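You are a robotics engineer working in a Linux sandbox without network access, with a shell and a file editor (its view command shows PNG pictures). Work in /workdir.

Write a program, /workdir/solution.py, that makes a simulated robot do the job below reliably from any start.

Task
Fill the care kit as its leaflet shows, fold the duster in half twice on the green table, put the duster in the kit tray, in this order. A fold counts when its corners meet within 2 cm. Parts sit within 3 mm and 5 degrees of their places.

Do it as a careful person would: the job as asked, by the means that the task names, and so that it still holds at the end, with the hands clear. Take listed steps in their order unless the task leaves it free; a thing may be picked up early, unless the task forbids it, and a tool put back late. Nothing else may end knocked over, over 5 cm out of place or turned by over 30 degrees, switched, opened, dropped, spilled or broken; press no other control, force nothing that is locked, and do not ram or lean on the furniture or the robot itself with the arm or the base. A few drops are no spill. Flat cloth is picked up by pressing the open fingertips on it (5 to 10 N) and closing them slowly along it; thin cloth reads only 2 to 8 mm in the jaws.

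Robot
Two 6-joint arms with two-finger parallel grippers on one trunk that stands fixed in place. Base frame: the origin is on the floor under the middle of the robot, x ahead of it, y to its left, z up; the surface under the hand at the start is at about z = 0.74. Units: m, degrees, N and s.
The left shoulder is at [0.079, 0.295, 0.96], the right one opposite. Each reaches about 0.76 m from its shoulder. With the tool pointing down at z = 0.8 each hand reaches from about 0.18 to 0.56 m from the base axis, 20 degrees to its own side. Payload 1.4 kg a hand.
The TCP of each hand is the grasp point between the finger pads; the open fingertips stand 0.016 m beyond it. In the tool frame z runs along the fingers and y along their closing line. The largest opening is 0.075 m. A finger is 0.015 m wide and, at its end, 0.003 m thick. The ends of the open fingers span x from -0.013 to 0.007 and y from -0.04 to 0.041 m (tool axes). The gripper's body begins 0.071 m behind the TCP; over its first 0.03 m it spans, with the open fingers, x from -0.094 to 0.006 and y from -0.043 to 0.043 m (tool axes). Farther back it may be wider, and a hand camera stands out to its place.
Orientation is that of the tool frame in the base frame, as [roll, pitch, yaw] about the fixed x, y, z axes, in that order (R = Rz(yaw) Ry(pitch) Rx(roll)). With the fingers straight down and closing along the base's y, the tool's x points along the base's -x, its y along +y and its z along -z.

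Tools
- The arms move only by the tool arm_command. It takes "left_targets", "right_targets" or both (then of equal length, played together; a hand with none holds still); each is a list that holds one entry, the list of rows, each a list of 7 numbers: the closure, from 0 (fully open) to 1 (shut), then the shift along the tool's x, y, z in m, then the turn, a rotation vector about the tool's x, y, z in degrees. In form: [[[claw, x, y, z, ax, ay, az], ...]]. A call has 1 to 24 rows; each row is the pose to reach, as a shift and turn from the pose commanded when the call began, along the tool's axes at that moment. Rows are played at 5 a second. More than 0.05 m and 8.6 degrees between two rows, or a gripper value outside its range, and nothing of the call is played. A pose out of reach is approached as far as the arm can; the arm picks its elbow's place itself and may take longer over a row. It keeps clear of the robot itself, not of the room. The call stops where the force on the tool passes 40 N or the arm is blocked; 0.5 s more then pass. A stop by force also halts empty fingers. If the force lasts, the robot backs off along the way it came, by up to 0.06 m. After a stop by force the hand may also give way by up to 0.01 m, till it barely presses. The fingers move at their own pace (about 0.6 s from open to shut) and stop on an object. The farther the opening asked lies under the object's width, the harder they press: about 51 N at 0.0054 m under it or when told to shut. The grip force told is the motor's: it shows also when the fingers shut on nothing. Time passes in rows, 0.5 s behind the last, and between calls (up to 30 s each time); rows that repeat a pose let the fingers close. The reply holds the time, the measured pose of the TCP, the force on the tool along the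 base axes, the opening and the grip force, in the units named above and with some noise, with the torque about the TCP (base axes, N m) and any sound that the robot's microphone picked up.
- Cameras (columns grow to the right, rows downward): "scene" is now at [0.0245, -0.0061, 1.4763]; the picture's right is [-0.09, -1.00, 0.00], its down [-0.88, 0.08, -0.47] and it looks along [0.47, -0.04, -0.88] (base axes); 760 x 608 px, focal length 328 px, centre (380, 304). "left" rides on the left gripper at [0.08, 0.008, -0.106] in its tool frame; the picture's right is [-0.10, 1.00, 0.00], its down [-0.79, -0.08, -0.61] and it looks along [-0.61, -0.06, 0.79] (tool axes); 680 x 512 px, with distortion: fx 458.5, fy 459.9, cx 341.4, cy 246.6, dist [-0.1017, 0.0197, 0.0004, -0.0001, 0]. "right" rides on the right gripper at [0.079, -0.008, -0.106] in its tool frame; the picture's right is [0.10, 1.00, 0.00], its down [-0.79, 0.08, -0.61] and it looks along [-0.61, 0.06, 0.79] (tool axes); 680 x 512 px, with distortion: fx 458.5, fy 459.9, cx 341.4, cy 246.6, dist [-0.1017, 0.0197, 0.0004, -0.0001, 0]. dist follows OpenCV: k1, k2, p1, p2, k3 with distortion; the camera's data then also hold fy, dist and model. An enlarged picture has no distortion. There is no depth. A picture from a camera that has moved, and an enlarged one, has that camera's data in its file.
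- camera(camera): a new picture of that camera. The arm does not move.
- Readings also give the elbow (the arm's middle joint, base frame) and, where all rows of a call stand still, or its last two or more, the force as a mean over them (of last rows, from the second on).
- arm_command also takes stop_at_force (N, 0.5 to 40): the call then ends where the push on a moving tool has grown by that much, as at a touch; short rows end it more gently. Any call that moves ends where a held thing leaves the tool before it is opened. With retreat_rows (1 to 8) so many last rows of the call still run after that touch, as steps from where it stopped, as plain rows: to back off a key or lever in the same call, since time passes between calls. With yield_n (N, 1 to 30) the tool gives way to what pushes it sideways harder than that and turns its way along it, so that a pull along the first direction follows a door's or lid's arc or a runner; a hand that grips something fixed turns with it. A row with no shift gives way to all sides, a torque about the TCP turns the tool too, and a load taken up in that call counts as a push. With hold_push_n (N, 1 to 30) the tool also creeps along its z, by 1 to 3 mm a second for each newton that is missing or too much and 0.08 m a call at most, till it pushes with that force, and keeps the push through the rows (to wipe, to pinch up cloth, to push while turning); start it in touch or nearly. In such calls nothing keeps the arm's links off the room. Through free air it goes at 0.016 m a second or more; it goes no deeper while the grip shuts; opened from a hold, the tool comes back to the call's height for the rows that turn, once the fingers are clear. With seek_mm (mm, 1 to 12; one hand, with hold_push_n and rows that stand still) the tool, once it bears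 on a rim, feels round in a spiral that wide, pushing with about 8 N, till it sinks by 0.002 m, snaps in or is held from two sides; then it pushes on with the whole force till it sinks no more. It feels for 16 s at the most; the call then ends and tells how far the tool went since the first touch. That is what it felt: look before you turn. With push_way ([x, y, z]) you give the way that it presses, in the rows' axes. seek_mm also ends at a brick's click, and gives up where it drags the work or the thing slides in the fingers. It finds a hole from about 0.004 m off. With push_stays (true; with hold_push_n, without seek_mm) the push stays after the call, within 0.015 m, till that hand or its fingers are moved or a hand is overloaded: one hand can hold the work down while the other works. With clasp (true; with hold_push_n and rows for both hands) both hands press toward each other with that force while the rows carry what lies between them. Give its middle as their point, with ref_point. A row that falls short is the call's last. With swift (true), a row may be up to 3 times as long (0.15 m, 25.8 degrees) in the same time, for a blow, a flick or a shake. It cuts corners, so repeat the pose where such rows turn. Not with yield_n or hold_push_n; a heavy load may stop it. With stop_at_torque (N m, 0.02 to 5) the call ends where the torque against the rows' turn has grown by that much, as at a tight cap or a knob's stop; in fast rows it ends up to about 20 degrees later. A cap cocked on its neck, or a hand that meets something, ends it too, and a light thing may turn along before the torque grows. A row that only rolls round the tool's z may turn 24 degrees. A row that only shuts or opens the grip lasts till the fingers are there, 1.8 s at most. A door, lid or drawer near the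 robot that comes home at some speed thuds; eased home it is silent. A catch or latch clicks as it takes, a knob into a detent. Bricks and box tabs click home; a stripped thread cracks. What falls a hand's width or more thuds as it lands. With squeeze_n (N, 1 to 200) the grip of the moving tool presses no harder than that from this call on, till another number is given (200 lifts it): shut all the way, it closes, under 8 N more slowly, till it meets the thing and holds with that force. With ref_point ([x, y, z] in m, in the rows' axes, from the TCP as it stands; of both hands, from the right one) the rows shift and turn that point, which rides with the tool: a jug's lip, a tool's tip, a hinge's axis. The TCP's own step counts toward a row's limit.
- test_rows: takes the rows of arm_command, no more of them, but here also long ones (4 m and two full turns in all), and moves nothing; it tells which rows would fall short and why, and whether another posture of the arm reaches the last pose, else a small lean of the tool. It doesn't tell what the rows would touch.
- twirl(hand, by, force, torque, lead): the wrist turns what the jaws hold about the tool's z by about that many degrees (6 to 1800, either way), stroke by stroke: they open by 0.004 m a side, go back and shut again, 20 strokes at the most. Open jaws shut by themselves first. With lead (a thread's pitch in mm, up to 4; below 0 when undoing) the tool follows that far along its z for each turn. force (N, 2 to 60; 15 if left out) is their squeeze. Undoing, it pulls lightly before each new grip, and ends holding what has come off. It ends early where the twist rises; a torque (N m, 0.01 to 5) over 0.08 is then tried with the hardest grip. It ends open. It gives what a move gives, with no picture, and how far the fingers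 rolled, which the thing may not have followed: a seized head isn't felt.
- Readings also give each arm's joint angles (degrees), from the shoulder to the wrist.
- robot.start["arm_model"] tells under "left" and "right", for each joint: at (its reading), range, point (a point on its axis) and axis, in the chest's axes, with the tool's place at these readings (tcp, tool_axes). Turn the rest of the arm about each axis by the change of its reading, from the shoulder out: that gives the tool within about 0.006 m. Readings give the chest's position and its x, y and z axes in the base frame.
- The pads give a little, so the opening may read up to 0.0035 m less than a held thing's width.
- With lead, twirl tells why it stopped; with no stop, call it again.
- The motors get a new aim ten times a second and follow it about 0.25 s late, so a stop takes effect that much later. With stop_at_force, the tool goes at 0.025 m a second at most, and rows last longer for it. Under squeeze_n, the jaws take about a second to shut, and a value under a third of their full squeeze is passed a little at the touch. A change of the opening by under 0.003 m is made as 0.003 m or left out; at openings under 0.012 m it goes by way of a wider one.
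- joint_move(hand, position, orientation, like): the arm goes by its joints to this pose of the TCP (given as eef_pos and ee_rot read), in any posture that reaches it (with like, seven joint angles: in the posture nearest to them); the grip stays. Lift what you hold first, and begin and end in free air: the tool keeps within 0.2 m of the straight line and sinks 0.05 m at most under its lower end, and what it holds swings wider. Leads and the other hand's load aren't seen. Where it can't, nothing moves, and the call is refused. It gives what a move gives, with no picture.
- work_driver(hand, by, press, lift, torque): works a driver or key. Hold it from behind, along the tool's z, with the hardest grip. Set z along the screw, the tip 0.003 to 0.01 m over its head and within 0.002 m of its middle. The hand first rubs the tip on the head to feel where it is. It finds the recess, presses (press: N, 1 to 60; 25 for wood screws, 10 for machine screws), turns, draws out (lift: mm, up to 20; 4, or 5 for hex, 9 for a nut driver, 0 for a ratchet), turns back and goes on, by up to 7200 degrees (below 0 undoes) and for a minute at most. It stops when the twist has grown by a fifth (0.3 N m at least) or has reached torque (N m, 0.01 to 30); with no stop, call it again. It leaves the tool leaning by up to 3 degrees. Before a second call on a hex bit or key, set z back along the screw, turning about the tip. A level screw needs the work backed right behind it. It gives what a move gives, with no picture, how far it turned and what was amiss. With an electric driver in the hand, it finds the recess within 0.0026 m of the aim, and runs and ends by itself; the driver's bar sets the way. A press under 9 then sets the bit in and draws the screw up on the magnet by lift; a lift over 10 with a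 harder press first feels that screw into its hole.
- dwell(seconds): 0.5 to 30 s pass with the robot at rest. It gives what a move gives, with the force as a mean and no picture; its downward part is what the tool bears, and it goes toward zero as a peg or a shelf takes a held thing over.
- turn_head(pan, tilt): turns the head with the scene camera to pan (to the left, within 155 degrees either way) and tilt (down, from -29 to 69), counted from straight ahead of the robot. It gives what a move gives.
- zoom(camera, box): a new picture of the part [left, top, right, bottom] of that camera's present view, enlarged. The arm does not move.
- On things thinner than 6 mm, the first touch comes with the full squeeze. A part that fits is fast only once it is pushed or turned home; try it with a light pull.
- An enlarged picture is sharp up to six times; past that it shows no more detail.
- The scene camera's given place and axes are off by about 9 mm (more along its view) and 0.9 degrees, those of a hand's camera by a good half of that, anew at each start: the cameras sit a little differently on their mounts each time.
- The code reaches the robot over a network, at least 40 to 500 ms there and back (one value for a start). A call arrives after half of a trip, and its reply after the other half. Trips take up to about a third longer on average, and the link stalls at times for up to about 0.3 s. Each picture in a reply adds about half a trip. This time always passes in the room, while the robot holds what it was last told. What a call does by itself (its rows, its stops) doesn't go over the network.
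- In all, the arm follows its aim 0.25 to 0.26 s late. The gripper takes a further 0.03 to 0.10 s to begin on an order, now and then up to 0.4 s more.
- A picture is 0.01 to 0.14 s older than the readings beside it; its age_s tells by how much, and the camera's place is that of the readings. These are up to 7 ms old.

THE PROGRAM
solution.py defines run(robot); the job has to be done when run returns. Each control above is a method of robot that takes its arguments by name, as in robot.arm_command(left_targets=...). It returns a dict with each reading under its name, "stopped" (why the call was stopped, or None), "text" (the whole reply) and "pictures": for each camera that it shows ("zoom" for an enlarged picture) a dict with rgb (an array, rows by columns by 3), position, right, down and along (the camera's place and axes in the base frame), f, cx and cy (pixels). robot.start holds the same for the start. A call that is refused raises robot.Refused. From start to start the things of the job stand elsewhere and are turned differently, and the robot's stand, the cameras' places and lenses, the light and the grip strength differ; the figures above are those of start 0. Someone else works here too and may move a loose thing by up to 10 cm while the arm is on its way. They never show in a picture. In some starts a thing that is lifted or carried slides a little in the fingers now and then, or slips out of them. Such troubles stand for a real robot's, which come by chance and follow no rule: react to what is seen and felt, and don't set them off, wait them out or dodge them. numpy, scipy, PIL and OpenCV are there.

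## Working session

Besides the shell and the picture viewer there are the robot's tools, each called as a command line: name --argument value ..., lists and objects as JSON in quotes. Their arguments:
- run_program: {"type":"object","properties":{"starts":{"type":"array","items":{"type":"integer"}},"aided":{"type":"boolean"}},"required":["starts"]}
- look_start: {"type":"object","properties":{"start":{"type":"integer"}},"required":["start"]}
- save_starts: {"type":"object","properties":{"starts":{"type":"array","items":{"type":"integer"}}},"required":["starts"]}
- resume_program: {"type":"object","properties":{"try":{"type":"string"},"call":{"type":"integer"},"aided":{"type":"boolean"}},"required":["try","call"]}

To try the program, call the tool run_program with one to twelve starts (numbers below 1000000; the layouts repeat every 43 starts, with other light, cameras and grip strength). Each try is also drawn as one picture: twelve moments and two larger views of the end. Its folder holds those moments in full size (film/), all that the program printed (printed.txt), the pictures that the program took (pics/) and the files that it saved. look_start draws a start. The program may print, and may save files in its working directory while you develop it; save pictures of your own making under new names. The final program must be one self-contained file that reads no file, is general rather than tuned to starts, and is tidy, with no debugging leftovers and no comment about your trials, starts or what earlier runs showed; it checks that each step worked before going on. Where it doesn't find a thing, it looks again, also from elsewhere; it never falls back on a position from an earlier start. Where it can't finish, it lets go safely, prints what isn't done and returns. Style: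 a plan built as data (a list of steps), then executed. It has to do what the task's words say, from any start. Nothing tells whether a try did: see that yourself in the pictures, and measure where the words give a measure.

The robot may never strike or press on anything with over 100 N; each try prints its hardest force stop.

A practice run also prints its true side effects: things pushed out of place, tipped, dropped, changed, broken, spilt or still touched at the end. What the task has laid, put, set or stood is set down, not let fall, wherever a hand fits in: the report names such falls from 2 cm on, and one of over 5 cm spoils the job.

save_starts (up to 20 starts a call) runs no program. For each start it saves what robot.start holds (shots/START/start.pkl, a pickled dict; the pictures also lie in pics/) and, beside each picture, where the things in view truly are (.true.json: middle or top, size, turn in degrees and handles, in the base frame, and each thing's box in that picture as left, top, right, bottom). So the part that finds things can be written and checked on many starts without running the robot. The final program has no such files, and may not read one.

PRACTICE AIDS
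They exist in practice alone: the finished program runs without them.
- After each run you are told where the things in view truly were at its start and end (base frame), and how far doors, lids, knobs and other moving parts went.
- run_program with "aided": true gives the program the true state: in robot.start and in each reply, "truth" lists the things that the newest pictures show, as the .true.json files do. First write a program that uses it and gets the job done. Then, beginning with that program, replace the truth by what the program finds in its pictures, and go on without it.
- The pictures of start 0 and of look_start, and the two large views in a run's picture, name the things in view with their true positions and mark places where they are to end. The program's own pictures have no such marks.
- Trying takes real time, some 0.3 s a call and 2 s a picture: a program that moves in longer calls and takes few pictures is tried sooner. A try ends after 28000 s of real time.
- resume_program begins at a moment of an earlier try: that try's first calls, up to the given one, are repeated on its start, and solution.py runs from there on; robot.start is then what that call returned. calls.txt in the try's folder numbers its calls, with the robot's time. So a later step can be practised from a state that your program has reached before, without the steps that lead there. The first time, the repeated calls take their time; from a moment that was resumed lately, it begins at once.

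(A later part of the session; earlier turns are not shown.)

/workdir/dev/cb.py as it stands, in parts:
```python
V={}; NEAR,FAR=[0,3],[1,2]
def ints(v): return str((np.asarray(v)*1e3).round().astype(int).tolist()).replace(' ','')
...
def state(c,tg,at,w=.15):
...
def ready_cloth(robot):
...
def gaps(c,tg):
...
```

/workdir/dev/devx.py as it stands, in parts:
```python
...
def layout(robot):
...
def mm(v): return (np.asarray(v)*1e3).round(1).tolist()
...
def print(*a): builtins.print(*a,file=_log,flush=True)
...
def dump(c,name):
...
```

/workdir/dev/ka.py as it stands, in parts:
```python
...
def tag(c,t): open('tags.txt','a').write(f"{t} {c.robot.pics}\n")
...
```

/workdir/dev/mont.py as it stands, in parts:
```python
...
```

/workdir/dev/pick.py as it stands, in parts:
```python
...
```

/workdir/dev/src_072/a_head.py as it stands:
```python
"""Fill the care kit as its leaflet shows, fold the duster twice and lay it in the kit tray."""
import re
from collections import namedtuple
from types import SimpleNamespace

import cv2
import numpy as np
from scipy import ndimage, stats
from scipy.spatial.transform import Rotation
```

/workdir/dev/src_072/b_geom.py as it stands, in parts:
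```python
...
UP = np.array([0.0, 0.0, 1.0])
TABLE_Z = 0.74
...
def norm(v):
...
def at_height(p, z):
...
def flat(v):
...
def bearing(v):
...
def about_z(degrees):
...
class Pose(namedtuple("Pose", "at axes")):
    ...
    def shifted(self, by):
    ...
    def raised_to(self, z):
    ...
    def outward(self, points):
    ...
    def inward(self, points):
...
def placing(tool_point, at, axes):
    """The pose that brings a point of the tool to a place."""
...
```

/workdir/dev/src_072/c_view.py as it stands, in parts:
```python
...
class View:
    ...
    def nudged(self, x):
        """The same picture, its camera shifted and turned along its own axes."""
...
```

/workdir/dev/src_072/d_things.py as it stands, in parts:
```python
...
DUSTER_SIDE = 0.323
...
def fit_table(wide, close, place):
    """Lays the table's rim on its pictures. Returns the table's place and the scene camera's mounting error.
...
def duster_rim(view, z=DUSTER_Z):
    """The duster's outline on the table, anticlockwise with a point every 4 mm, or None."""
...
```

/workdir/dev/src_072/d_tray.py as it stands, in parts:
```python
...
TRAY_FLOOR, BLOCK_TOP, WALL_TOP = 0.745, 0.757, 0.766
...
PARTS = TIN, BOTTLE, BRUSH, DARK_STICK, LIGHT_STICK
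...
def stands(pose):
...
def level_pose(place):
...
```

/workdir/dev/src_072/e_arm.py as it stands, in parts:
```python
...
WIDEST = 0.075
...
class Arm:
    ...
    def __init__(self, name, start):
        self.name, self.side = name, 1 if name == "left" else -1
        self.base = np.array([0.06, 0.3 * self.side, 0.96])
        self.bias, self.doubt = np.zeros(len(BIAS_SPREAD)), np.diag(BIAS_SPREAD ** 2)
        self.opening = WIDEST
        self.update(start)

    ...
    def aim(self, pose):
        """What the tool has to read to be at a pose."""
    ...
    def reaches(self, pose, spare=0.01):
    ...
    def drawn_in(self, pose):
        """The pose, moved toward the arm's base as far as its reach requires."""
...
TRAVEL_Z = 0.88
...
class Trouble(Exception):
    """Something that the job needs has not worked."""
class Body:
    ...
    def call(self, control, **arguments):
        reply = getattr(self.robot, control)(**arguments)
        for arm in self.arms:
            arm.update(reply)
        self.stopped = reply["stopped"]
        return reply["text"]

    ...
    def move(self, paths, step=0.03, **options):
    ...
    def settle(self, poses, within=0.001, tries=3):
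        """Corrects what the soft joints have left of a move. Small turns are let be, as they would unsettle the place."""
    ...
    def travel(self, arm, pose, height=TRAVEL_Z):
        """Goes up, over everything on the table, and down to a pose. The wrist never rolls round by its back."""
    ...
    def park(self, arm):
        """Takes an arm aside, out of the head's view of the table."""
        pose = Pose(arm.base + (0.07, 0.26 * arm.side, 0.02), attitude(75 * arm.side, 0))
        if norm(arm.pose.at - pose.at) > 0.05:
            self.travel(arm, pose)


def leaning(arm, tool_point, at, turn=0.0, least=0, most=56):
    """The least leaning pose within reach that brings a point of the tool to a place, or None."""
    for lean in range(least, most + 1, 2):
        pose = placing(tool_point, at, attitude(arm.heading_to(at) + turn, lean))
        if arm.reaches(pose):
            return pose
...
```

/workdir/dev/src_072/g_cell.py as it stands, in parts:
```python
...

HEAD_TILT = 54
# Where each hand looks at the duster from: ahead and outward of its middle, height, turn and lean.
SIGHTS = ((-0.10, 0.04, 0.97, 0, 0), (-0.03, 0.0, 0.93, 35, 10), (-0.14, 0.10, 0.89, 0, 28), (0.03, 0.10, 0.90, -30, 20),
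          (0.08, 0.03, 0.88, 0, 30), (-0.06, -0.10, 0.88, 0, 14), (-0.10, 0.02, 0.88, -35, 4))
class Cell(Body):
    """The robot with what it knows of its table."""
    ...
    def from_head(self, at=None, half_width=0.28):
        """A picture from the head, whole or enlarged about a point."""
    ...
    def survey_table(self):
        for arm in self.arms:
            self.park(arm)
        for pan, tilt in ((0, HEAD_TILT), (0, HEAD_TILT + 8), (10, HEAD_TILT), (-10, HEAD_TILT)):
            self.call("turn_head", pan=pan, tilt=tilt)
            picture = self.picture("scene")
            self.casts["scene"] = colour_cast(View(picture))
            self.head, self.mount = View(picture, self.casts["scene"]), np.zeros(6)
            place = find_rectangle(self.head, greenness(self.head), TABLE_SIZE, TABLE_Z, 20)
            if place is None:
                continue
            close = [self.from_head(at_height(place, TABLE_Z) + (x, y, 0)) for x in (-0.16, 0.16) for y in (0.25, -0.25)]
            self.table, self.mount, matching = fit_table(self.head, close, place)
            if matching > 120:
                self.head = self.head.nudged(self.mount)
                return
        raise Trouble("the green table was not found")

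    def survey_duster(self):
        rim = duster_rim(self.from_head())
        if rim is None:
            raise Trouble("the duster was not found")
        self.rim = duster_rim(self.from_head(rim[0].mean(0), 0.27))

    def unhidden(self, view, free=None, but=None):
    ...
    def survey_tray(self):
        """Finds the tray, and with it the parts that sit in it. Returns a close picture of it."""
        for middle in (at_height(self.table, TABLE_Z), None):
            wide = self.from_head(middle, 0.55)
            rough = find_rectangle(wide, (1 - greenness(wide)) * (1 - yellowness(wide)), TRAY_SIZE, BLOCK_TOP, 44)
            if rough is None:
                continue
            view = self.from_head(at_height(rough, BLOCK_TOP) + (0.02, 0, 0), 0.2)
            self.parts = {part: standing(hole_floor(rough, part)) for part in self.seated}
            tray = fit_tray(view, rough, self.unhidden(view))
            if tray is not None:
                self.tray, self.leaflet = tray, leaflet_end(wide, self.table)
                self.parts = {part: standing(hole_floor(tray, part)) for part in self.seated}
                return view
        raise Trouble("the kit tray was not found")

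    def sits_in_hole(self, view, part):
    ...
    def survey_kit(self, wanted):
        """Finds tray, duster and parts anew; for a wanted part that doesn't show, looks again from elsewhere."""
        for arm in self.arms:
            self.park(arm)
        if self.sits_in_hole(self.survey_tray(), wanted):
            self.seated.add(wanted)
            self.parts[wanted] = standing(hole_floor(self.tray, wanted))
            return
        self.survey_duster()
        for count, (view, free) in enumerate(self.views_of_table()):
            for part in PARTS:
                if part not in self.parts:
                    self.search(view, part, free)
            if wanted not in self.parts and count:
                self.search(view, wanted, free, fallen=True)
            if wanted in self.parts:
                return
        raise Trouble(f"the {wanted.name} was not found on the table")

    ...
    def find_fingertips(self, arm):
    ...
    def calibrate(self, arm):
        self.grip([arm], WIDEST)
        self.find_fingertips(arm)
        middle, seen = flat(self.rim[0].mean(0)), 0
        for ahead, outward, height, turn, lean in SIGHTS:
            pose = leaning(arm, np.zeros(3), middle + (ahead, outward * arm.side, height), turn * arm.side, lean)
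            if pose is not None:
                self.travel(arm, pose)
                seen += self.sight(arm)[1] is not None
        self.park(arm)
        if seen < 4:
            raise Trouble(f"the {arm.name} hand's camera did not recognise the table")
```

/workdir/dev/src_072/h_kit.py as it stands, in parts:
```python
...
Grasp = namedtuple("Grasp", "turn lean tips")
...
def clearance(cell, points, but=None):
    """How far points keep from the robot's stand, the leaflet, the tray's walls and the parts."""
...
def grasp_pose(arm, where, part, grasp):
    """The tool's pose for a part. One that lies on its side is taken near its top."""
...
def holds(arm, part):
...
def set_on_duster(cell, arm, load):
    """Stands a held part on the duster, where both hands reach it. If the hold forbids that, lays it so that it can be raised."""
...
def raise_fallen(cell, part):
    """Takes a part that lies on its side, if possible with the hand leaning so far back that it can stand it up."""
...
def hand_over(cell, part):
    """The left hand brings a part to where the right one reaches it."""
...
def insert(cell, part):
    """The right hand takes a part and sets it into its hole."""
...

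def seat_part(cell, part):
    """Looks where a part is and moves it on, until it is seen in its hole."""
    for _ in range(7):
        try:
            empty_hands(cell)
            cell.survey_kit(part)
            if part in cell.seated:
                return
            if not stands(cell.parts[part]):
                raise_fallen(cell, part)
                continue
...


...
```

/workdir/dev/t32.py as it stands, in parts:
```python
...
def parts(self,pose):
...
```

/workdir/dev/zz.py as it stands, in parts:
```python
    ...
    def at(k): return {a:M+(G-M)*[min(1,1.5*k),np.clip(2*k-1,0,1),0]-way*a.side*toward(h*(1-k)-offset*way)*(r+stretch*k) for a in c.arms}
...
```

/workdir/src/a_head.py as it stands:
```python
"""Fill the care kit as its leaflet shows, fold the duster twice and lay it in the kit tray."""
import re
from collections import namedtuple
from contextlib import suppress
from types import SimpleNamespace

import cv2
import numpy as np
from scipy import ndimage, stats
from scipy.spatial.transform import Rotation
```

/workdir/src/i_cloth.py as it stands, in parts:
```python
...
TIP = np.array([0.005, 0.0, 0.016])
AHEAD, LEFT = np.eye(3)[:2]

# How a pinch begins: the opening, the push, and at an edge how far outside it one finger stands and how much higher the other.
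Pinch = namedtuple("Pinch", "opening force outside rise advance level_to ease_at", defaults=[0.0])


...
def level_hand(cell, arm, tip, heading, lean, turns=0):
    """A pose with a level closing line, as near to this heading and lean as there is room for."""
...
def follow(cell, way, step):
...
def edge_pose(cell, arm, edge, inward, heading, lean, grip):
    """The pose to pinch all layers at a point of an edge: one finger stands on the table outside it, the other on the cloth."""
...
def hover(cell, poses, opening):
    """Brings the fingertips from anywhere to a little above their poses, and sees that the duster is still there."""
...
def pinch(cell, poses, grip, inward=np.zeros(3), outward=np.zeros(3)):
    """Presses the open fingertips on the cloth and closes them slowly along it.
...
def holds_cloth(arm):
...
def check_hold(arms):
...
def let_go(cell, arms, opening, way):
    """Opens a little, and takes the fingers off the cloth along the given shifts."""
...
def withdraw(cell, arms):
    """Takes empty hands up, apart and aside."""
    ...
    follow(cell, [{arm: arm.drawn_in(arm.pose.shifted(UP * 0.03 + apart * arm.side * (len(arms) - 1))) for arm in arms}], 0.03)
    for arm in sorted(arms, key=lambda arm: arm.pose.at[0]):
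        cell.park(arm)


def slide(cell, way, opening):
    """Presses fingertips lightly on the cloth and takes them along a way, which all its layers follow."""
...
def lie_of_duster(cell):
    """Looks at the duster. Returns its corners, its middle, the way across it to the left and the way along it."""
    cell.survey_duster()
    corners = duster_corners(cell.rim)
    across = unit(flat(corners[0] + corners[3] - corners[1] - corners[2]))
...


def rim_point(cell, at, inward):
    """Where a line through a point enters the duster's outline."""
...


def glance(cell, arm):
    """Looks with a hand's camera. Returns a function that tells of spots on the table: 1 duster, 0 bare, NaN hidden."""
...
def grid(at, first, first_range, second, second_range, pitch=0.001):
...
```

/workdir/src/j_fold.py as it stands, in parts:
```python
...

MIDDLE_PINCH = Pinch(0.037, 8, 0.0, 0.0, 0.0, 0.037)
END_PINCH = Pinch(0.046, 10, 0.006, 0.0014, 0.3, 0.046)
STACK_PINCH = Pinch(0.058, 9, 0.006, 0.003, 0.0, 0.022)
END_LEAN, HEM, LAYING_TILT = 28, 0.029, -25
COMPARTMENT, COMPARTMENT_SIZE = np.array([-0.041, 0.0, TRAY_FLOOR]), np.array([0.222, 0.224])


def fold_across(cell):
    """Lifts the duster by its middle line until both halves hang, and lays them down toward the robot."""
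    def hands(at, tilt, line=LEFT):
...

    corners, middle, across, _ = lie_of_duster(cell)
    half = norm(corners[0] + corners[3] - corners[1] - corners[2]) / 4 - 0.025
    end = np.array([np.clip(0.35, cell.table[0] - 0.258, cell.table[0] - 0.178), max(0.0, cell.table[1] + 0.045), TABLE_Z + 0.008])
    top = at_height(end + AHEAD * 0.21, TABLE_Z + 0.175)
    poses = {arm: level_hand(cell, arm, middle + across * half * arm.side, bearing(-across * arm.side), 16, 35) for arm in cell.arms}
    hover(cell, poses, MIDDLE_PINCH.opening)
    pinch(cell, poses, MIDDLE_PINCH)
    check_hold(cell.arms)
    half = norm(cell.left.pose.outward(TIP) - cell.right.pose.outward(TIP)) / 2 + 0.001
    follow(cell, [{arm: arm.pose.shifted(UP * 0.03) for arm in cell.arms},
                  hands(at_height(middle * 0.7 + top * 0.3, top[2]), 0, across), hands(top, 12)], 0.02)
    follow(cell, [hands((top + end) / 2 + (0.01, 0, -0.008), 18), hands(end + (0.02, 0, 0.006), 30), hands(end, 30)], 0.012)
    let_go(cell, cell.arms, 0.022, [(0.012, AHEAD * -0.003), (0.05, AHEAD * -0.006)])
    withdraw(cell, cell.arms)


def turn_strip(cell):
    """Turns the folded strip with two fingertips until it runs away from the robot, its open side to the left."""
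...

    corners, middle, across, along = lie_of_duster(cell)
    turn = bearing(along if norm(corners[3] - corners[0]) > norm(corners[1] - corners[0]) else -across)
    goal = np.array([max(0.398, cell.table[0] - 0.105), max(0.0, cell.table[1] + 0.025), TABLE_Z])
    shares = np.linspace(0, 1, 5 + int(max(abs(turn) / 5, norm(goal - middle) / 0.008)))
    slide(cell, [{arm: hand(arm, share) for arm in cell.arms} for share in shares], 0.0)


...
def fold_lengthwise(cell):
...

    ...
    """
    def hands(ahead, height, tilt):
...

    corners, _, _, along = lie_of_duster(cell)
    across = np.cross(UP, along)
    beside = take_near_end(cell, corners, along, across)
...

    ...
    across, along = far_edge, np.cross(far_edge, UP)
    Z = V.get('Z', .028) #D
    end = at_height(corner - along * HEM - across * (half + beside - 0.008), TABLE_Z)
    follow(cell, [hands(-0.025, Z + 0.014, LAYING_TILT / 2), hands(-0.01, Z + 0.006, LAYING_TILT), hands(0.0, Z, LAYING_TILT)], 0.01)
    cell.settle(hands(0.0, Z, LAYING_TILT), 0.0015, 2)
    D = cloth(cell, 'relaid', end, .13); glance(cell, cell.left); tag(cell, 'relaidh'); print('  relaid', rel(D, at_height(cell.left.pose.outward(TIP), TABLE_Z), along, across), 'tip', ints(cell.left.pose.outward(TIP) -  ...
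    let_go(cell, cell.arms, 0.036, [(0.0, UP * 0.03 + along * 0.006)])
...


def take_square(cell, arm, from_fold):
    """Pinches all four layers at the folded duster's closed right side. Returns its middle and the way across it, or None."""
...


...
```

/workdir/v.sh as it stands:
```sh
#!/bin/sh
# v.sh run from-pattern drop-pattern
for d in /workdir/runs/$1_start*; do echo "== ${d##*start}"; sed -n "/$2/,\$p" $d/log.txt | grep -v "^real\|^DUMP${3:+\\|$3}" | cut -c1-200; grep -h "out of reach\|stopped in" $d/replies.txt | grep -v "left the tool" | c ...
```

```bash
cd /workdir && cp -r src dev/src_108 && python3 - <<'EOF'
import re
def edit(path, *pairs):
    s=open(path).read()
    for a,b in pairs:
        assert s.count(a)==1,(path,a,s.count(a))
        s=s.replace(a,b)
    open(path,'w').write(s)

edit('src/a_head.py',("from contextlib import suppress\n","from contextlib import suppress\nfrom functools import partial\n"))
edit('src/e_arm.py',("        reply = getattr(self.robot, control)(**arguments)\n","""        try:
            reply = getattr(self.robot, control)(**arguments)
        except self.robot.Refused as refusal:
            raise Trouble(f"the robot refused a call: {refusal}") from None
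"""),
("        self.opening = WIDEST\n","        self.opening, self.calibrated = WIDEST, False\n"),
("""            self.travel(arm, pose)


def leaning""","""            self.travel(arm, pose)

    def park_both(self):
        for arm in sorted(self.arms, key=lambda arm: arm.pose.at[0]):
            self.park(arm)


def leaning"""))
edit('src/g_cell.py',
("HEAD_TILT = 54\n","HEAD_TILT = 54\nHEAD_WAYS = (0, HEAD_TILT), (0, HEAD_TILT + 8), (10, HEAD_TILT), (-10, HEAD_TILT)\n"),
("""        for arm in self.arms:
            self.park(arm)
        for pan, tilt in ((0, HEAD_TILT), (0, HEAD_TILT + 8), (10, HEAD_TILT), (-10, HEAD_TILT)):
""","""        self.park_both()
        for pan, tilt in HEAD_WAYS:
"""),
("""            self.table, self.mount, matching = fit_table(self.head, close, place)
            if matching > 120:
                self.head = self.head.nudged(self.mount)
""","""            table, mount, matching = fit_table(self.head, close, place)
            if matching > 120:
                self.table, self.mount, self.head = table, mount, self.head.nudged(mount)
"""),
("""    def survey_duster(self):
        rim = duster_rim(self.from_head())
        if rim is None:
            raise Trouble("the duster was not found")
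        self.rim = duster_rim(self.from_head(rim[0].mean(0), 0.27))
""","""    def looks_round(self):
        \"\"\"Gives the caller a first look and then further ones, each with the head turned another way.\"\"\"
        self.park_both()
        yield
        for pan, tilt in HEAD_WAYS[::-1]:
            self.call("turn_head", pan=pan, tilt=tilt)
            self.head = self.from_head()
            yield

    def survey_duster(self):
        for _ in self.looks_round():
            rough = duster_rim(self.from_head())
            rim = rough and duster_rim(self.from_head(rough[0].mean(0), 0.27))
            if rim is not None:
                self.rim = rim
                return
        raise Trouble("the duster was not found")
"""),
("""        for middle in (at_height(self.table, TABLE_Z), None):
            wide = self.from_head(middle, 0.55)
""","""        for _ in self.looks_round():
            wide = self.from_head(at_height(self.table, TABLE_Z), 0.55)
"""),
("""        for arm in self.arms:
            self.park(arm)
        if self.sits_in_hole""","        if self.sits_in_hole"),
("""        self.grip([arm], WIDEST)
        self.find_fingertips(arm)
""","""        self.survey_duster()
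        self.grip([arm], WIDEST)
        self.find_fingertips(arm)
"""),
("""        if seen < 4:
            raise Trouble(f"the {arm.name} hand's camera did not recognise the table")
""","        arm.calibrated = seen >= 4\n"))
s=open('src/h_kit.py').read()
s=s[:s.index("def seat_part")]+'''def seat(cell, part):
    """Moves a part on from where it was last seen: to its feet if it has fallen, else into its hole."""
    if not stands(cell.parts[part]):
        return raise_fallen(cell, part)
    if not cell.right.reaches(grasp_pose(cell.right, cell.parts[part], part, Grasp(0, 20, part.tips[0])), 0.015):
        hand_over(cell, part)
    insert(cell, part)


def is_seated(cell, part):
    cell.survey_kit(part)
    return part in cell.seated


def kit_is_full(cell):
    view = cell.survey_tray()
    return all(cell.sits_in_hole(view, part) for part in PARTS)
'''
open('src/h_kit.py','w').write(s)

edit('src/i_cloth.py',
("""# How a pinch begins: the opening, the push, and at an edge how far outside it one finger stands and how much higher the other.
Pinch = namedtuple("Pinch", "opening force outside rise advance level_to ease_at", defaults=[0.0])
""","""# A pinch: the opening and the push that it begins with, and the opening at which the push is eased. At an edge also:
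# how far outside it one finger stands, how much higher the other, down to which opening that step is kept,
# and by what share of the closing the hand moves in.
Pinch = namedtuple("Pinch", "opening force ease_at outside rise level_to advance", defaults=[0.0, 0.0, 0.0, 0.03, 0.0])
"""),
("""    for arm in sorted(arms, key=lambda arm: arm.pose.at[0]):
        cell.park(arm)
""","    cell.park_both()\n"),
("""    \"\"\"Looks at the duster. Returns its corners, its middle, the way across it to the left and the way along it.\"\"\"
    cell.survey_duster()
""","""    \"\"\"The duster as last seen: its corners, its middle, the way across it to the left and the way along it.\"\"\"
"""),
("""def rim_point(""","""def has_shape(cell, length, width):
    \"\"\"Whether the duster was last seen to fill a rectangle of these shares of its side.\"\"\"
    outline = (cell.rim[0][:, :2] * 1000).astype(np.float32)
    sides = np.sort(cv2.minAreaRect(outline)[1])[::-1]
    excess = sides / 1000 - np.array([length, width]) * DUSTER_SIDE
    print('   shape', length, width, ints(excess), round(cv2.contourArea(outline) / sides.prod(), 2)) #D
    return np.abs(excess).max() < 0.03 and cv2.contourArea(outline) > 0.84 * sides.prod()


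def rim_point("""))

edit('src/j_fold.py',
("""MIDDLE_PINCH = Pinch(0.037, 8, 0.0, 0.0, 0.0, 0.037)
END_PINCH = Pinch(0.046, 10, 0.006, 0.0014, 0.3, 0.046)
STACK_PINCH = Pinch(0.058, 9, 0.006, 0.003, 0.0, 0.022)
END_LEAN, HEM, LAYING_TILT = 28, 0.029, -25
""","""MIDDLE_PINCH = Pinch(0.045, 8, ease_at=0.017)
END_PINCH = Pinch(0.046, 10, outside=0.006, rise=0.0014, level_to=0.046, advance=0.3)
STACK_PINCH = Pinch(0.058, 9, outside=0.006, rise=0.003, level_to=0.03)
END_LEAN, LAYING_TILT = 28, -25
HEM, HEM_HEIGHT, CARRYING_HEIGHT = 0.029, 0.028, 0.06
OPEN, STRIP, SQUARE = (1, 1), (1, 0.5), (0.5, 0.5)
"""),
("""def fold_across(cell):""","""def expect(cell, shape):
    if not has_shape(cell, *shape):
        raise Trouble("the duster does not lie as this step needs it")


def is_folded(cell, shape):
    cell.survey_duster()
    return has_shape(cell, *shape)


def take_middle(cell, poses):
    \"\"\"Pinches up one ridge between both hands.\"\"\"
    hover(cell, poses, MIDDLE_PINCH.opening)
    for force in (8, 9, 10):
        pinch(cell, poses, MIDDLE_PINCH._replace(force=force))
        poses = {arm: pose for arm, pose in poses.items() if not holds_cloth(arm)}
        if not poses:
            return
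        follow(cell, [{arm: arm.pose.shifted(UP * 0.02) for arm in poses}], 0.01)
        cell.grip(list(poses), MIDDLE_PINCH.opening)
    raise Trouble("the fingers did not catch the duster")


def fold_across(cell):"""),
("""    corners, middle, across, _ = lie_of_duster(cell)
    half = norm(corners[0] + corners[3] - corners[1] - corners[2]) / 4 - 0.025
""","""    expect(cell, OPEN)
    corners, middle, across, along = lie_of_duster(cell)
    middle, half = middle - along * 0.001, norm(corners[0] + corners[3] - corners[1] - corners[2]) / 4 - 0.023
"""),
("""    poses = {arm: level_hand(cell, arm, middle + across * half * arm.side, bearing(-across * arm.side), 16, 35) for arm in cell.arms}
    hover(cell, poses, MIDDLE_PINCH.opening)
    pinch(cell, poses, MIDDLE_PINCH)
    check_hold(cell.arms)
""","""    take_middle(cell, {arm: level_hand(cell, arm, middle + across * half * arm.side, bearing(-across * arm.side), 16, 35)
                       for arm in cell.arms})
"""),
("""hands(top, 12)], 0.02)
""","""hands(top, 12)], 0.02)
    check_hold(cell.arms)
"""),
("""def turn_strip(cell):""","""def strip_lie(cell):
    \"\"\"The strip's middle and the bearing of its length, and the place that it is folded at.\"\"\"
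    corners, middle, across, along = lie_of_duster(cell)
    turn = bearing(along if norm(corners[3] - corners[0]) > norm(corners[1] - corners[0]) else -across)
    return middle, turn, np.array([max(0.398, cell.table[0] - 0.105), max(0.0, cell.table[1] + 0.025), TABLE_Z])


def runs_ahead(cell):
    cell.survey_duster()
    middle, turn, goal = strip_lie(cell)
    print('   strip', ints(middle - goal), round(turn)) #D
    return abs(turn) < 12 and norm(middle - goal) < 0.04


def turn_strip(cell):"""),
("""    corners, middle, across, along = lie_of_duster(cell)
    turn = bearing(along if norm(corners[3] - corners[0]) > norm(corners[1] - corners[0]) else -across)
    goal = np.array([max(0.398, cell.table[0] - 0.105), max(0.0, cell.table[1] + 0.025), TABLE_Z])
    shares""","""    expect(cell, STRIP)
    middle, turn, goal = strip_lie(cell)
    shares"""),
("    corners, _, _, along = lie_of_duster(cell)\n","    expect(cell, STRIP)\n    corners, _, _, along = lie_of_duster(cell)\n"),
("    Z = V.get('Z', .028) #D\n",""),
("(half + beside - 0.008)","(half + beside - 0.006)"),
("""    follow(cell, [hands(-0.025, Z + 0.014, LAYING_TILT / 2), hands(-0.01, Z + 0.006, LAYING_TILT), hands(0.0, Z, LAYING_TILT)], 0.01)
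    cell.settle(hands(0.0, Z, LAYING_TILT), 0.0015, 2)
""","""    laid = hands(0.0, HEM_HEIGHT, LAYING_TILT)
    follow(cell, [hands(-0.025, HEM_HEIGHT + 0.014, LAYING_TILT / 2), hands(-0.01, HEM_HEIGHT + 0.006, LAYING_TILT), laid], 0.01)
    cell.settle(laid, 0.0015, 2)
"""))
s=open('src/j_fold.py').read()
s=s[:s.index("def take_square")]+'''def take_square(cell, arm):
    """Pinches all four layers at the folded duster's closed right side. Returns the fingertips' place from its middle."""
    corners, middle, across, _ = lie_of_duster(cell)
    along = np.cross(across, UP)
    edge = rim_point(cell, corners[1] + along * 0.065, across)
    grip = STACK_PINCH
    grip = grip._replace(**V.get('stack', {})) #D
    pose = edge_pose(cell, arm, edge, across, bearing(along), 4, grip)
    hover(cell, {arm: pose}, grip.opening)
    pinch(cell, {arm: pose}, grip, across)
    state(cell, 'nipped', middle, .13) #D
    taken = arm.pose
    follow(cell, [{arm: arm.drawn_in(taken.shifted(UP * 0.03))}], 0.008)
    left_behind = glance(cell, arm)(grid(edge, across, (0.004, 0.016), along, (0.0, 0.02))) > 0.5
    tag(cell, 'nip'); print('   nip', round(left_behind.mean(), 2), mm(arm.width)) #D
    check_hold([arm])
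    if arm.width < 0.0023 and left_behind.mean() > 0.6:
        raise Trouble("the fingers did not catch all layers of the duster")
    return taken.outward(TIP) - middle, pose.axes, along


def draw_into_tray(cell, arm):
    """Takes the folded duster by its closed right side and draws it low over the tray's wall."""
    def hand(at, height, left):
        return {arm: arm.drawn_in(placing(TIP, at + UP * height + tray.axes[:, 1] * left, turn @ axes))}

    expect(cell, SQUARE)
    tray, (offset, axes, along) = level_pose(cell.tray), take_square(cell, arm)
    turn = about_z(bearing(tray.axes[:, 0]) - bearing(along))
    start, goal = at_height(arm.pose.outward(TIP), TABLE_Z), tray.outward(COMPARTMENT) + turn @ flat(offset)
    follow(cell, [hand(start, CARRYING_HEIGHT * 0.8, -0.01), hand(start, CARRYING_HEIGHT, -0.03),
                  hand(goal, CARRYING_HEIGHT - 0.005, CARRYING_HEIGHT)], 0.008)
    state(cell, 'across', tray.outward(COMPARTMENT + LEFT * .07), .17) #D
    follow(cell, [hand(goal, height, 0.007 + 0.8 * height) for height in (0.035, 0.016, 0.008)], 0.008)
    let_go(cell, [arm], 0.04, [(0.012, np.zeros(3)), (0.05, np.zeros(3))])
    withdraw(cell, [arm])


def stow(cell):
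    """Brings the folded duster into the tray, or slides it to the middle if it lies there over a wall."""
    arm, goal = cell.right, level_pose(cell.tray).outward(COMPARTMENT)
    middle = at_height(lie_of_duster(cell)[1], TRAY_FLOOR)
    if norm(goal - middle) > 0.09:
        return draw_into_tray(cell, arm)
    pose = level_hand(cell, arm, middle + UP * 0.004, 0, 4)
    slide(cell, [{arm: pose.shifted((goal - middle) * share)} for share in np.linspace(0, 1, 10)], 0.05)


def is_stowed(cell):
    cell.survey_tray()
    folded = is_folded(cell, SQUARE)
    outline = (level_pose(cell.tray).inward(cell.rim[0]) - COMPARTMENT)[:, :2]
    print('   in tray', ints(outline.min(0)), ints(outline.max(0))) #D
    return folded and (np.abs(outline - (0.006, -0.006)) < COMPARTMENT_SIZE / 2 + 0.002).all()
'''
open('src/j_fold.py','w').write(s)
open('src/k_plan.py','w').write('''

# ---------------------------------------------------------------- the plan

# done looks whether the aim is reached; act works toward it from what done has seen, at most so many times.
Step = namedtuple("Step", "aim act done tries")


def plan(cell):
    return [
        Step("find the green table", cell.survey_table, lambda: cell.table is not None, 2),
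        *(Step(f"calibrate the {arm.name} arm", partial(cell.calibrate, arm), partial(getattr, arm, "calibrated"), 3) for arm in cell.arms),
        *(Step(f"seat the {part.name}", partial(seat, cell, part), partial(is_seated, cell, part), 7) for part in PARTS),
        Step("fold the duster in half", partial(fold_across, cell), partial(is_folded, cell, STRIP), 3),
        Step("turn the duster for its second fold", partial(turn_strip, cell), partial(runs_ahead, cell), 3),
        Step("fold the duster in half again", partial(fold_lengthwise, cell), partial(is_folded, cell, SQUARE), 3),
        Step("put the duster in the kit tray", partial(stow, cell), partial(is_stowed, cell), 4),
        Step("end with the hands clear and every part in its hole", cell.park_both, partial(kit_is_full, cell), 1),
    ]


def empty_hands(cell):
    """Sets down what the hands still hold, and raises them."""
    with_cloth = [arm for arm in cell.arms if arm not in cell.loads and arm.opening == 0 and holds_cloth(arm)]
    if with_cloth:
        lowest = min(arm.pose.outward(TIP)[2] for arm in with_cloth)
        floor = WALL_TOP if clearance(cell, at_height(cell.right.pose.at, TABLE_Z)[None]) < 0.02 else TABLE_Z
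        cell.move({arm: [arm.pose.shifted(UP * min(0.0, floor + 0.006 - lowest))] for arm in with_cloth}, 0.012, limp=True)
        cell.grip(with_cloth, 0.03, 5, limp=True)
    for arm in cell.arms:
        load = cell.loads.get(arm)
        if load and holds(arm, load.part):
            set_on_duster(cell, arm, load)
        cell.loads.pop(arm, None)
        if arm.pose.at[2] < TRAVEL_Z - 0.01:
            cell.grip([arm], min(WIDEST, arm.width + 0.008), squeeze_n=200, limp=True)
            cell.move({arm: [arm.pose.shifted(UP * 0.025), arm.drawn_in(arm.pose.raised_to(TRAVEL_Z))]}, 0.015, limp=True)


def carry_out(cell, step):
    """Works at a step until its aim is seen to be reached. Returns whether it is."""
    for tries_left in range(step.tries, -1, -1):
        try:
            empty_hands(cell)
            if step.done():
                return True
            if tries_left:
                step.act()
        except (Trouble, ValueError) as trouble:
            print(f"Trouble on the way to {step.aim}: {trouble}.")
            if not isinstance(trouble, Trouble): print(traceback.format_exc()[-500:]) #D
    return False


def run(robot):
    cell = Cell(robot)
    steps = plan(cell)
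    while steps and carry_out(cell, steps[0]):
        print(f"Done: {steps.pop(0).aim}.")
    for step in steps:
        print(f"Not done: {step.aim}.")
    with suppress(Trouble):
        empty_hands(cell)
        cell.park_both()
''')
EOF
cat > dev/wa.py <<'EOF'

def report(c,step):
    a=step.aim; print('STEP',a,c.robot.n); tag(c,a.split()[-1] if 'seat' in a else 'step')
    if a.endswith('in half'): gaps(c,'fold1')
    if a.startswith('turn'): gaps(c,'turned')
    if a.endswith('again'): state(c,'FOLD2',c.rim[0].mean(0),.13)
    if a.startswith('put'): T=level_pose(c.tray); D=state(c,'TRAY',T.outward(COMPARTMENT),.17); print('  corner',ints(T.inward(D.mean(0))-COMPARTMENT))
def experiment(robot):
    if CLOTH_ONLY: c,s=ready_cloth(robot); c.survey_duster(); steps=plan(c)[8:12]
    else: c=Cell(robot); c.true_table=[t for t in robot.start['truth'] if t['name']=='green table'][0]['top']; steps=plan(c); print('layout',layout(robot))
    for step in steps:
        ok=carry_out(c,step)
        if not ok: print('FAILED',step.aim)
        report(c,step)
        if step.aim.startswith('seat the light'): dump(c,'kit')
        if not ok: break
CLOTH_ONLY=False
EOF
echo 'CLOTH_ONLY=True' > dev/wc.py
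cat > build.sh <<'EOF'
#!/bin/sh
# the final program: the sources without their development lines
cd /workdir; cat src/*.py | grep -v '#D$' | cat -s | python3 -c "
import sys,re
s=sys.stdin.read()
s=re.sub(r'\n+(?=def |class |# -----)', '\n\n\n', s)
s=re.sub(r'(# -----[^\n]*)\n+(?=def |class )', r'\1\n\n', s)
s=re.sub(r'(\n    [^\n]*)\n+(?=[A-Z_]+[ ,].*=|# [A-Za-z])', r'\1\n\n\n', s)
sys.stdout.write(s)" > final.py; python3 -m py_compile final.py; python3 -m pyflakes final.py 2>/dev/null; wc final.py
EOF
chmod +x build.sh; ./build.sh; ./mk.sh dev/ka.py dev/cb.py dev/wa.py dev/wc.py; cat src/b_geom.py | sed -n 1,60p
```

```text
 1828 10750 88444 final.py
# ---------------------------------------------------------------- geometry

UP = np.array([0.0, 0.0, 1.0])
TABLE_Z = 0.74


def unit(v):
    v = np.asarray(v, float)
    return v / np.maximum(np.linalg.norm(v, axis=-1, keepdims=True), 1e-12)


def norm(v):
    return np.linalg.norm(v, axis=-1)


def at_height(p, z):
    return np.array([p[0], p[1], z])


def flat(v):
    return at_height(v, 0.0)


def bearing(v):
    return np.degrees(np.arctan2(v[1], v[0]))


def turned(rotvec):
    return cv2.Rodrigues(np.asarray(rotvec, float))[0]


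def about_z(degrees):
    return turned(UP * np.radians(degrees))


def rotvec_of(matrix):
    return Rotation.from_matrix(matrix).as_rotvec()


def segment(a, b, n):
    """Points along a straight edge, with their tangents."""
    a, b = np.asarray(a, float), np.asarray(b, float)
    return a + (b - a) * (np.arange(n)[:, None] + 0.5) / n, np.tile(unit(b - a), (n, 1))


def arc(centre, radius, n, start=0.0, end=2 * np.pi, axes=np.eye(3)):
    """Points along a circular edge, with their tangents."""
    a = (start + (np.arange(n) + 0.5) / n * (end - start))[:, None]
    return (centre + radius * (np.cos(a) * axes[0] + np.sin(a) * axes[1]),
            np.cos(a) * axes[1] - np.sin(a) * axes[0])


def joined(edges):
    return np.vstack([e[0] for e in edges]), np.vstack([e[1] for e in edges])


def slopes(function, x, steps):
    """How a function changes along each of the steps, as columns."""
    value = function(x)
    return np.stack([(function(x + step * 1e-3) - value) / 1e-3 for step in steps], 1)
```

run_program --starts '[14,28,10,22,0,9]' --aided true

```text
start 14: the program ran to its end; ended at 230 s after 167 calls; force stops 0; side effects: none; picture: runs/109_start14/film.png
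truly, at the start (base frame, m): polish tin middle [0.423, 0.418, 0.755], turned 28.0 degrees; oil bottle middle [0.679, 0.383, 0.779], turned -144.0 degrees; buffing brush middle [0.544, 0.39, 0.759], turned 39.0 degrees; filler stick middle [0.738, 0.304, 0.765], turned 170.0 degrees; filler stick middle [0.523, 0.318, 0.765], turned 159.0 degrees; duster middle [0.537, 0.109, 0.74], its own corners [[0.358, 0.264, 0.741], [0.383, -0.058, 0.741], [0.705, -0.04, 0.741], [0.68, 0.282, 0.741]], 100% lying open; green table top [0.635, 0.03, 0.74], turned -90.0 degrees; kit tray top [0.489, -0.236, 0.745], turned -90.0 degrees; kit tray middle [0.53, -0.236, 0.753], turned -90.0 degrees
truly, at the end (base frame, m): polish tin middle [0.423, 0.418, 0.755], turned 28.0 degrees; oil bottle middle [0.679, 0.383, 0.779], turned -144.0 degrees; buffing brush middle [0.544, 0.39, 0.759], turned 39.0 degrees; filler stick middle [0.738, 0.304, 0.765], turned 170.0 degrees; filler stick middle [0.523, 0.318, 0.765], turned 159.0 degrees; duster middle [0.48, -0.237, 0.75], its own corners [[0.552, -0.167, 0.751], [0.556, -0.155, 0.746], [0.56, -0.157, 0.746], [0.554, -0.17, 0.748]], 27% lying open; green table top [0.635, 0.03, 0.74], turned -90.0 degrees; kit tray top [0.489, -0.236, 0.745], turned -90.0 degrees

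start 28: the program ran to its end; ended at 222 s after 158 calls; force stops 0; side effects: none; picture: runs/109_start28/film.png
truly, at the start (base frame, m): polish tin middle [0.632, 0.287, 0.755], turned 166.0 degrees; oil bottle middle [0.336, 0.251, 0.779], turned -75.0 degrees; buffing brush middle [0.282, 0.401, 0.759], turned -177.0 degrees; filler stick middle [0.551, 0.331, 0.765], turned 133.0 degrees; filler stick middle [0.334, 0.373, 0.765], turned -18.0 degrees; duster middle [0.435, 0.049, 0.74], its own corners [[0.238, 0.181, 0.741], [0.303, -0.136, 0.741], [0.621, -0.077, 0.741], [0.556, 0.239, 0.741]], 100% lying open; green table top [0.535, -0.02, 0.74], turned -90.0 degrees; kit tray top [0.389, -0.286, 0.745], turned -90.0 degrees; kit tray middle [0.43, -0.286, 0.753], turned -90.0 degrees
truly, at the end (base frame, m): polish tin middle [0.632, 0.287, 0.755], turned 166.0 degrees; oil bottle middle [0.336, 0.251, 0.779], turned -75.0 degrees; buffing brush middle [0.282, 0.401, 0.759], turned -177.0 degrees; filler stick middle [0.551, 0.331, 0.765], turned 133.0 degrees; filler stick middle [0.334, 0.373, 0.765], turned -18.0 degrees; duster middle [0.384, -0.286, 0.751], its own corners [[0.461, -0.217, 0.749], [0.46, -0.211, 0.746], [0.463, -0.214, 0.746], [0.464, -0.218, 0.749]], 25% lying open; green table top [0.535, -0.02, 0.74], turned -90.0 degrees; kit tray top [0.389, -0.286, 0.745], turned -90.0 degrees

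start 10: the program ran to its end; ended at 235 s after 167 calls; force stops 0; side effects: none; picture: runs/109_start10/film.png
truly, at the start (base frame, m): polish tin middle [0.428, 0.342, 0.755], turned -80.0 degrees; oil bottle middle [0.648, 0.422, 0.779], turned -50.0 degrees; buffing brush middle [0.514, 0.308, 0.759], turned -131.0 degrees; filler stick middle [0.561, 0.388, 0.765], turned 73.0 degrees; filler stick middle [0.338, 0.396, 0.765], turned 82.0 degrees; duster middle [0.489, 0.084, 0.74], its own corners [[0.312, 0.242, 0.741], [0.333, -0.081, 0.741], [0.655, -0.067, 0.741], [0.635, 0.256, 0.741]], 100% lying open; green table top [0.585, 0.03, 0.74], turned -90.0 degrees; kit tray top [0.439, -0.236, 0.745], turned -90.0 degrees; kit tray middle [0.48, -0.236, 0.753], turned -90.0 degrees
truly, at the end (base frame, m): polish tin middle [0.428, 0.342, 0.755], turned -80.0 degrees; oil bottle middle [0.648, 0.422, 0.779], turned -50.0 degrees; buffing brush middle [0.514, 0.308, 0.759], turned -131.0 degrees; filler stick middle [0.561, 0.388, 0.765], turned 73.0 degrees; filler stick middle [0.338, 0.396, 0.765], turned 82.0 degrees; duster middle [0.439, -0.236, 0.751], its own corners [[0.532, -0.189, 0.751], [0.521, -0.168, 0.746], [0.525, -0.171, 0.746], [0.528, -0.186, 0.748]], 24% lying open; green table top [0.585, 0.03, 0.74], turned -90.0 degrees; kit tray top [0.439, -0.236, 0.745], turned -90.0 degrees

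start 22: the program ran to its end; ended at 219 s after 161 calls; force stops 0; side effects: none; picture: runs/109_start22/film.png
truly, at the start (base frame, m): polish tin middle [0.339, 0.359, 0.755], turned -154.0 degrees; oil bottle middle [0.567, 0.349, 0.779], turned 108.0 degrees; buffing brush middle [0.57, 0.228, 0.759], turned -84.0 degrees; filler stick middle [0.458, 0.405, 0.765], turned 178.0 degrees; filler stick middle [0.417, 0.304, 0.765], turned 162.0 degrees; duster middle [0.378, 0.077, 0.74], its own corners [[0.201, 0.235, 0.741], [0.221, -0.088, 0.741], [0.544, -0.074, 0.741], [0.524, 0.248, 0.741]], 100% lying open; green table top [0.485, 0.03, 0.74], turned -90.0 degrees; kit tray top [0.339, -0.236, 0.745], turned -90.0 degrees; kit tray middle [0.38, -0.236, 0.753], turned -90.0 degrees; care kit leaflet middle [0.682, -0.091, 0.873], turned -87.0 degrees
truly, at the end (base frame, m): polish tin middle [0.339, 0.359, 0.755], turned -154.0 degrees; oil bottle middle [0.567, 0.349, 0.779], turned 108.0 degrees; buffing brush middle [0.57, 0.228, 0.759], turned -84.0 degrees; filler stick middle [0.458, 0.405, 0.765], turned 178.0 degrees; filler stick middle [0.417, 0.304, 0.765], turned 162.0 degrees; duster middle [0.337, -0.23, 0.75], its own corners [[0.414, -0.163, 0.755], [0.418, -0.156, 0.746], [0.421, -0.158, 0.746], [0.418, -0.165, 0.749]], 25% lying open; green table top [0.485, 0.03, 0.74], turned -90.0 degrees; kit tray top [0.339, -0.236, 0.745], turned -90.0 degrees

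start 0: the program ran to its end; ended at 215 s after 170 calls; force stops 0; side effects: none; picture: runs/109_start0/film.png
truly, at the start (base frame, m): polish tin middle [0.356, 0.335, 0.755], turned 120.0 degrees; oil bottle middle [0.445, 0.283, 0.779], turned 68.0 degrees; buffing brush middle [0.637, 0.288, 0.759], turned 42.0 degrees; filler stick middle [0.701, 0.227, 0.765], turned -64.0 degrees; filler stick middle [0.264, 0.264, 0.765], turned -78.0 degrees; duster middle [0.423, 0.032, 0.74], its own corners [[0.253, 0.196, 0.741], [0.262, -0.128, 0.741], [0.585, -0.125, 0.741], [0.576, 0.198, 0.741]], 100% lying open; green table top [0.535, -0.02, 0.74], turned -90.0 degrees; kit tray top [0.389, -0.286, 0.745], turned -90.0 degrees; kit tray middle [0.43, -0.286, 0.753], turned -90.0 degrees
truly, at the end (base frame, m): polish tin middle [0.356, 0.335, 0.755], turned 120.0 degrees; oil bottle middle [0.445, 0.283, 0.779], turned 68.0 degrees; buffing brush middle [0.637, 0.288, 0.759], turned 42.0 degrees; filler stick middle [0.701, 0.227, 0.765], turned -64.0 degrees; filler stick middle [0.264, 0.264, 0.765], turned -78.0 degrees; duster middle [0.384, -0.284, 0.75], its own corners [[0.463, -0.214, 0.751], [0.461, -0.209, 0.746], [0.466, -0.211, 0.746], [0.462, -0.215, 0.748]], 26% lying open; green table top [0.535, -0.02, 0.74], turned -90.0 degrees; kit tray top [0.389, -0.286, 0.745], turned -90.0 degrees

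start 9: the program ran to its end; ended at 245 s after 168 calls; force stops 0; side effects: none; picture: runs/109_start9/film.png
truly, at the start (base frame, m): polish tin middle [0.685, 0.394, 0.755], turned -11.0 degrees; oil bottle middle [0.376, 0.381, 0.779], turned -39.0 degrees; buffing brush middle [0.436, 0.351, 0.759], turned -90.0 degrees; filler stick middle [0.611, 0.43, 0.765], turned 170.0 degrees; filler stick middle [0.433, 0.45, 0.765], turned 130.0 degrees; duster middle [0.51, 0.149, 0.74], its own corners [[0.331, 0.304, 0.741], [0.356, -0.019, 0.741], [0.679, 0.001, 0.741], [0.653, 0.323, 0.741]], 100% lying open; green table top [0.585, 0.08, 0.74], turned -90.0 degrees; kit tray top [0.439, -0.186, 0.745], turned -90.0 degrees; kit tray middle [0.48, -0.186, 0.753], turned -90.0 degrees
truly, at the end (base frame, m): polish tin middle [0.685, 0.394, 0.755], turned -11.0 degrees; oil bottle middle [0.376, 0.381, 0.779], turned -39.0 degrees; buffing brush middle [0.436, 0.351, 0.759], turned -90.0 degrees; filler stick middle [0.611, 0.43, 0.765], turned 170.0 degrees; filler stick middle [0.433, 0.45, 0.765], turned 130.0 degrees; duster middle [0.43, -0.183, 0.75], its own corners [[0.508, -0.114, 0.749], [0.501, -0.101, 0.746], [0.505, -0.104, 0.746], [0.507, -0.112, 0.748]], 26% lying open; green table top [0.585, 0.08, 0.74], turned -90.0 degrees; kit tray top [0.439, -0.186, 0.745], turned -90.0 degrees
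```

```bash
cd /workdir && ./v.sh 109 '' 'bare\|edge \|left behind\|far edge\|bore\|look\|relaid\|^STEP' | cut -c1-150 | sed 's/ sides.*//'; python3 dev/pick.py 109 "14 28 10 22 0 9" 230 fold1 turned FOLD2 nip across TRAY
```

```text
== 0
== 10
== 14
== 22
== 28
== 9
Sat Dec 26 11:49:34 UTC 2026sed: -e expression #1, char 0: no previous regular expression
sed: -e expression #1, char 0: no previous regular expression
sed: -e expression #1, char 0: no previous regular expression
sed: -e expression #1, char 0: no previous regular expression
sed: -e expression #1, char 0: no previous regular expression
sed: -e expression #1, char 0: no previous regular expression
```

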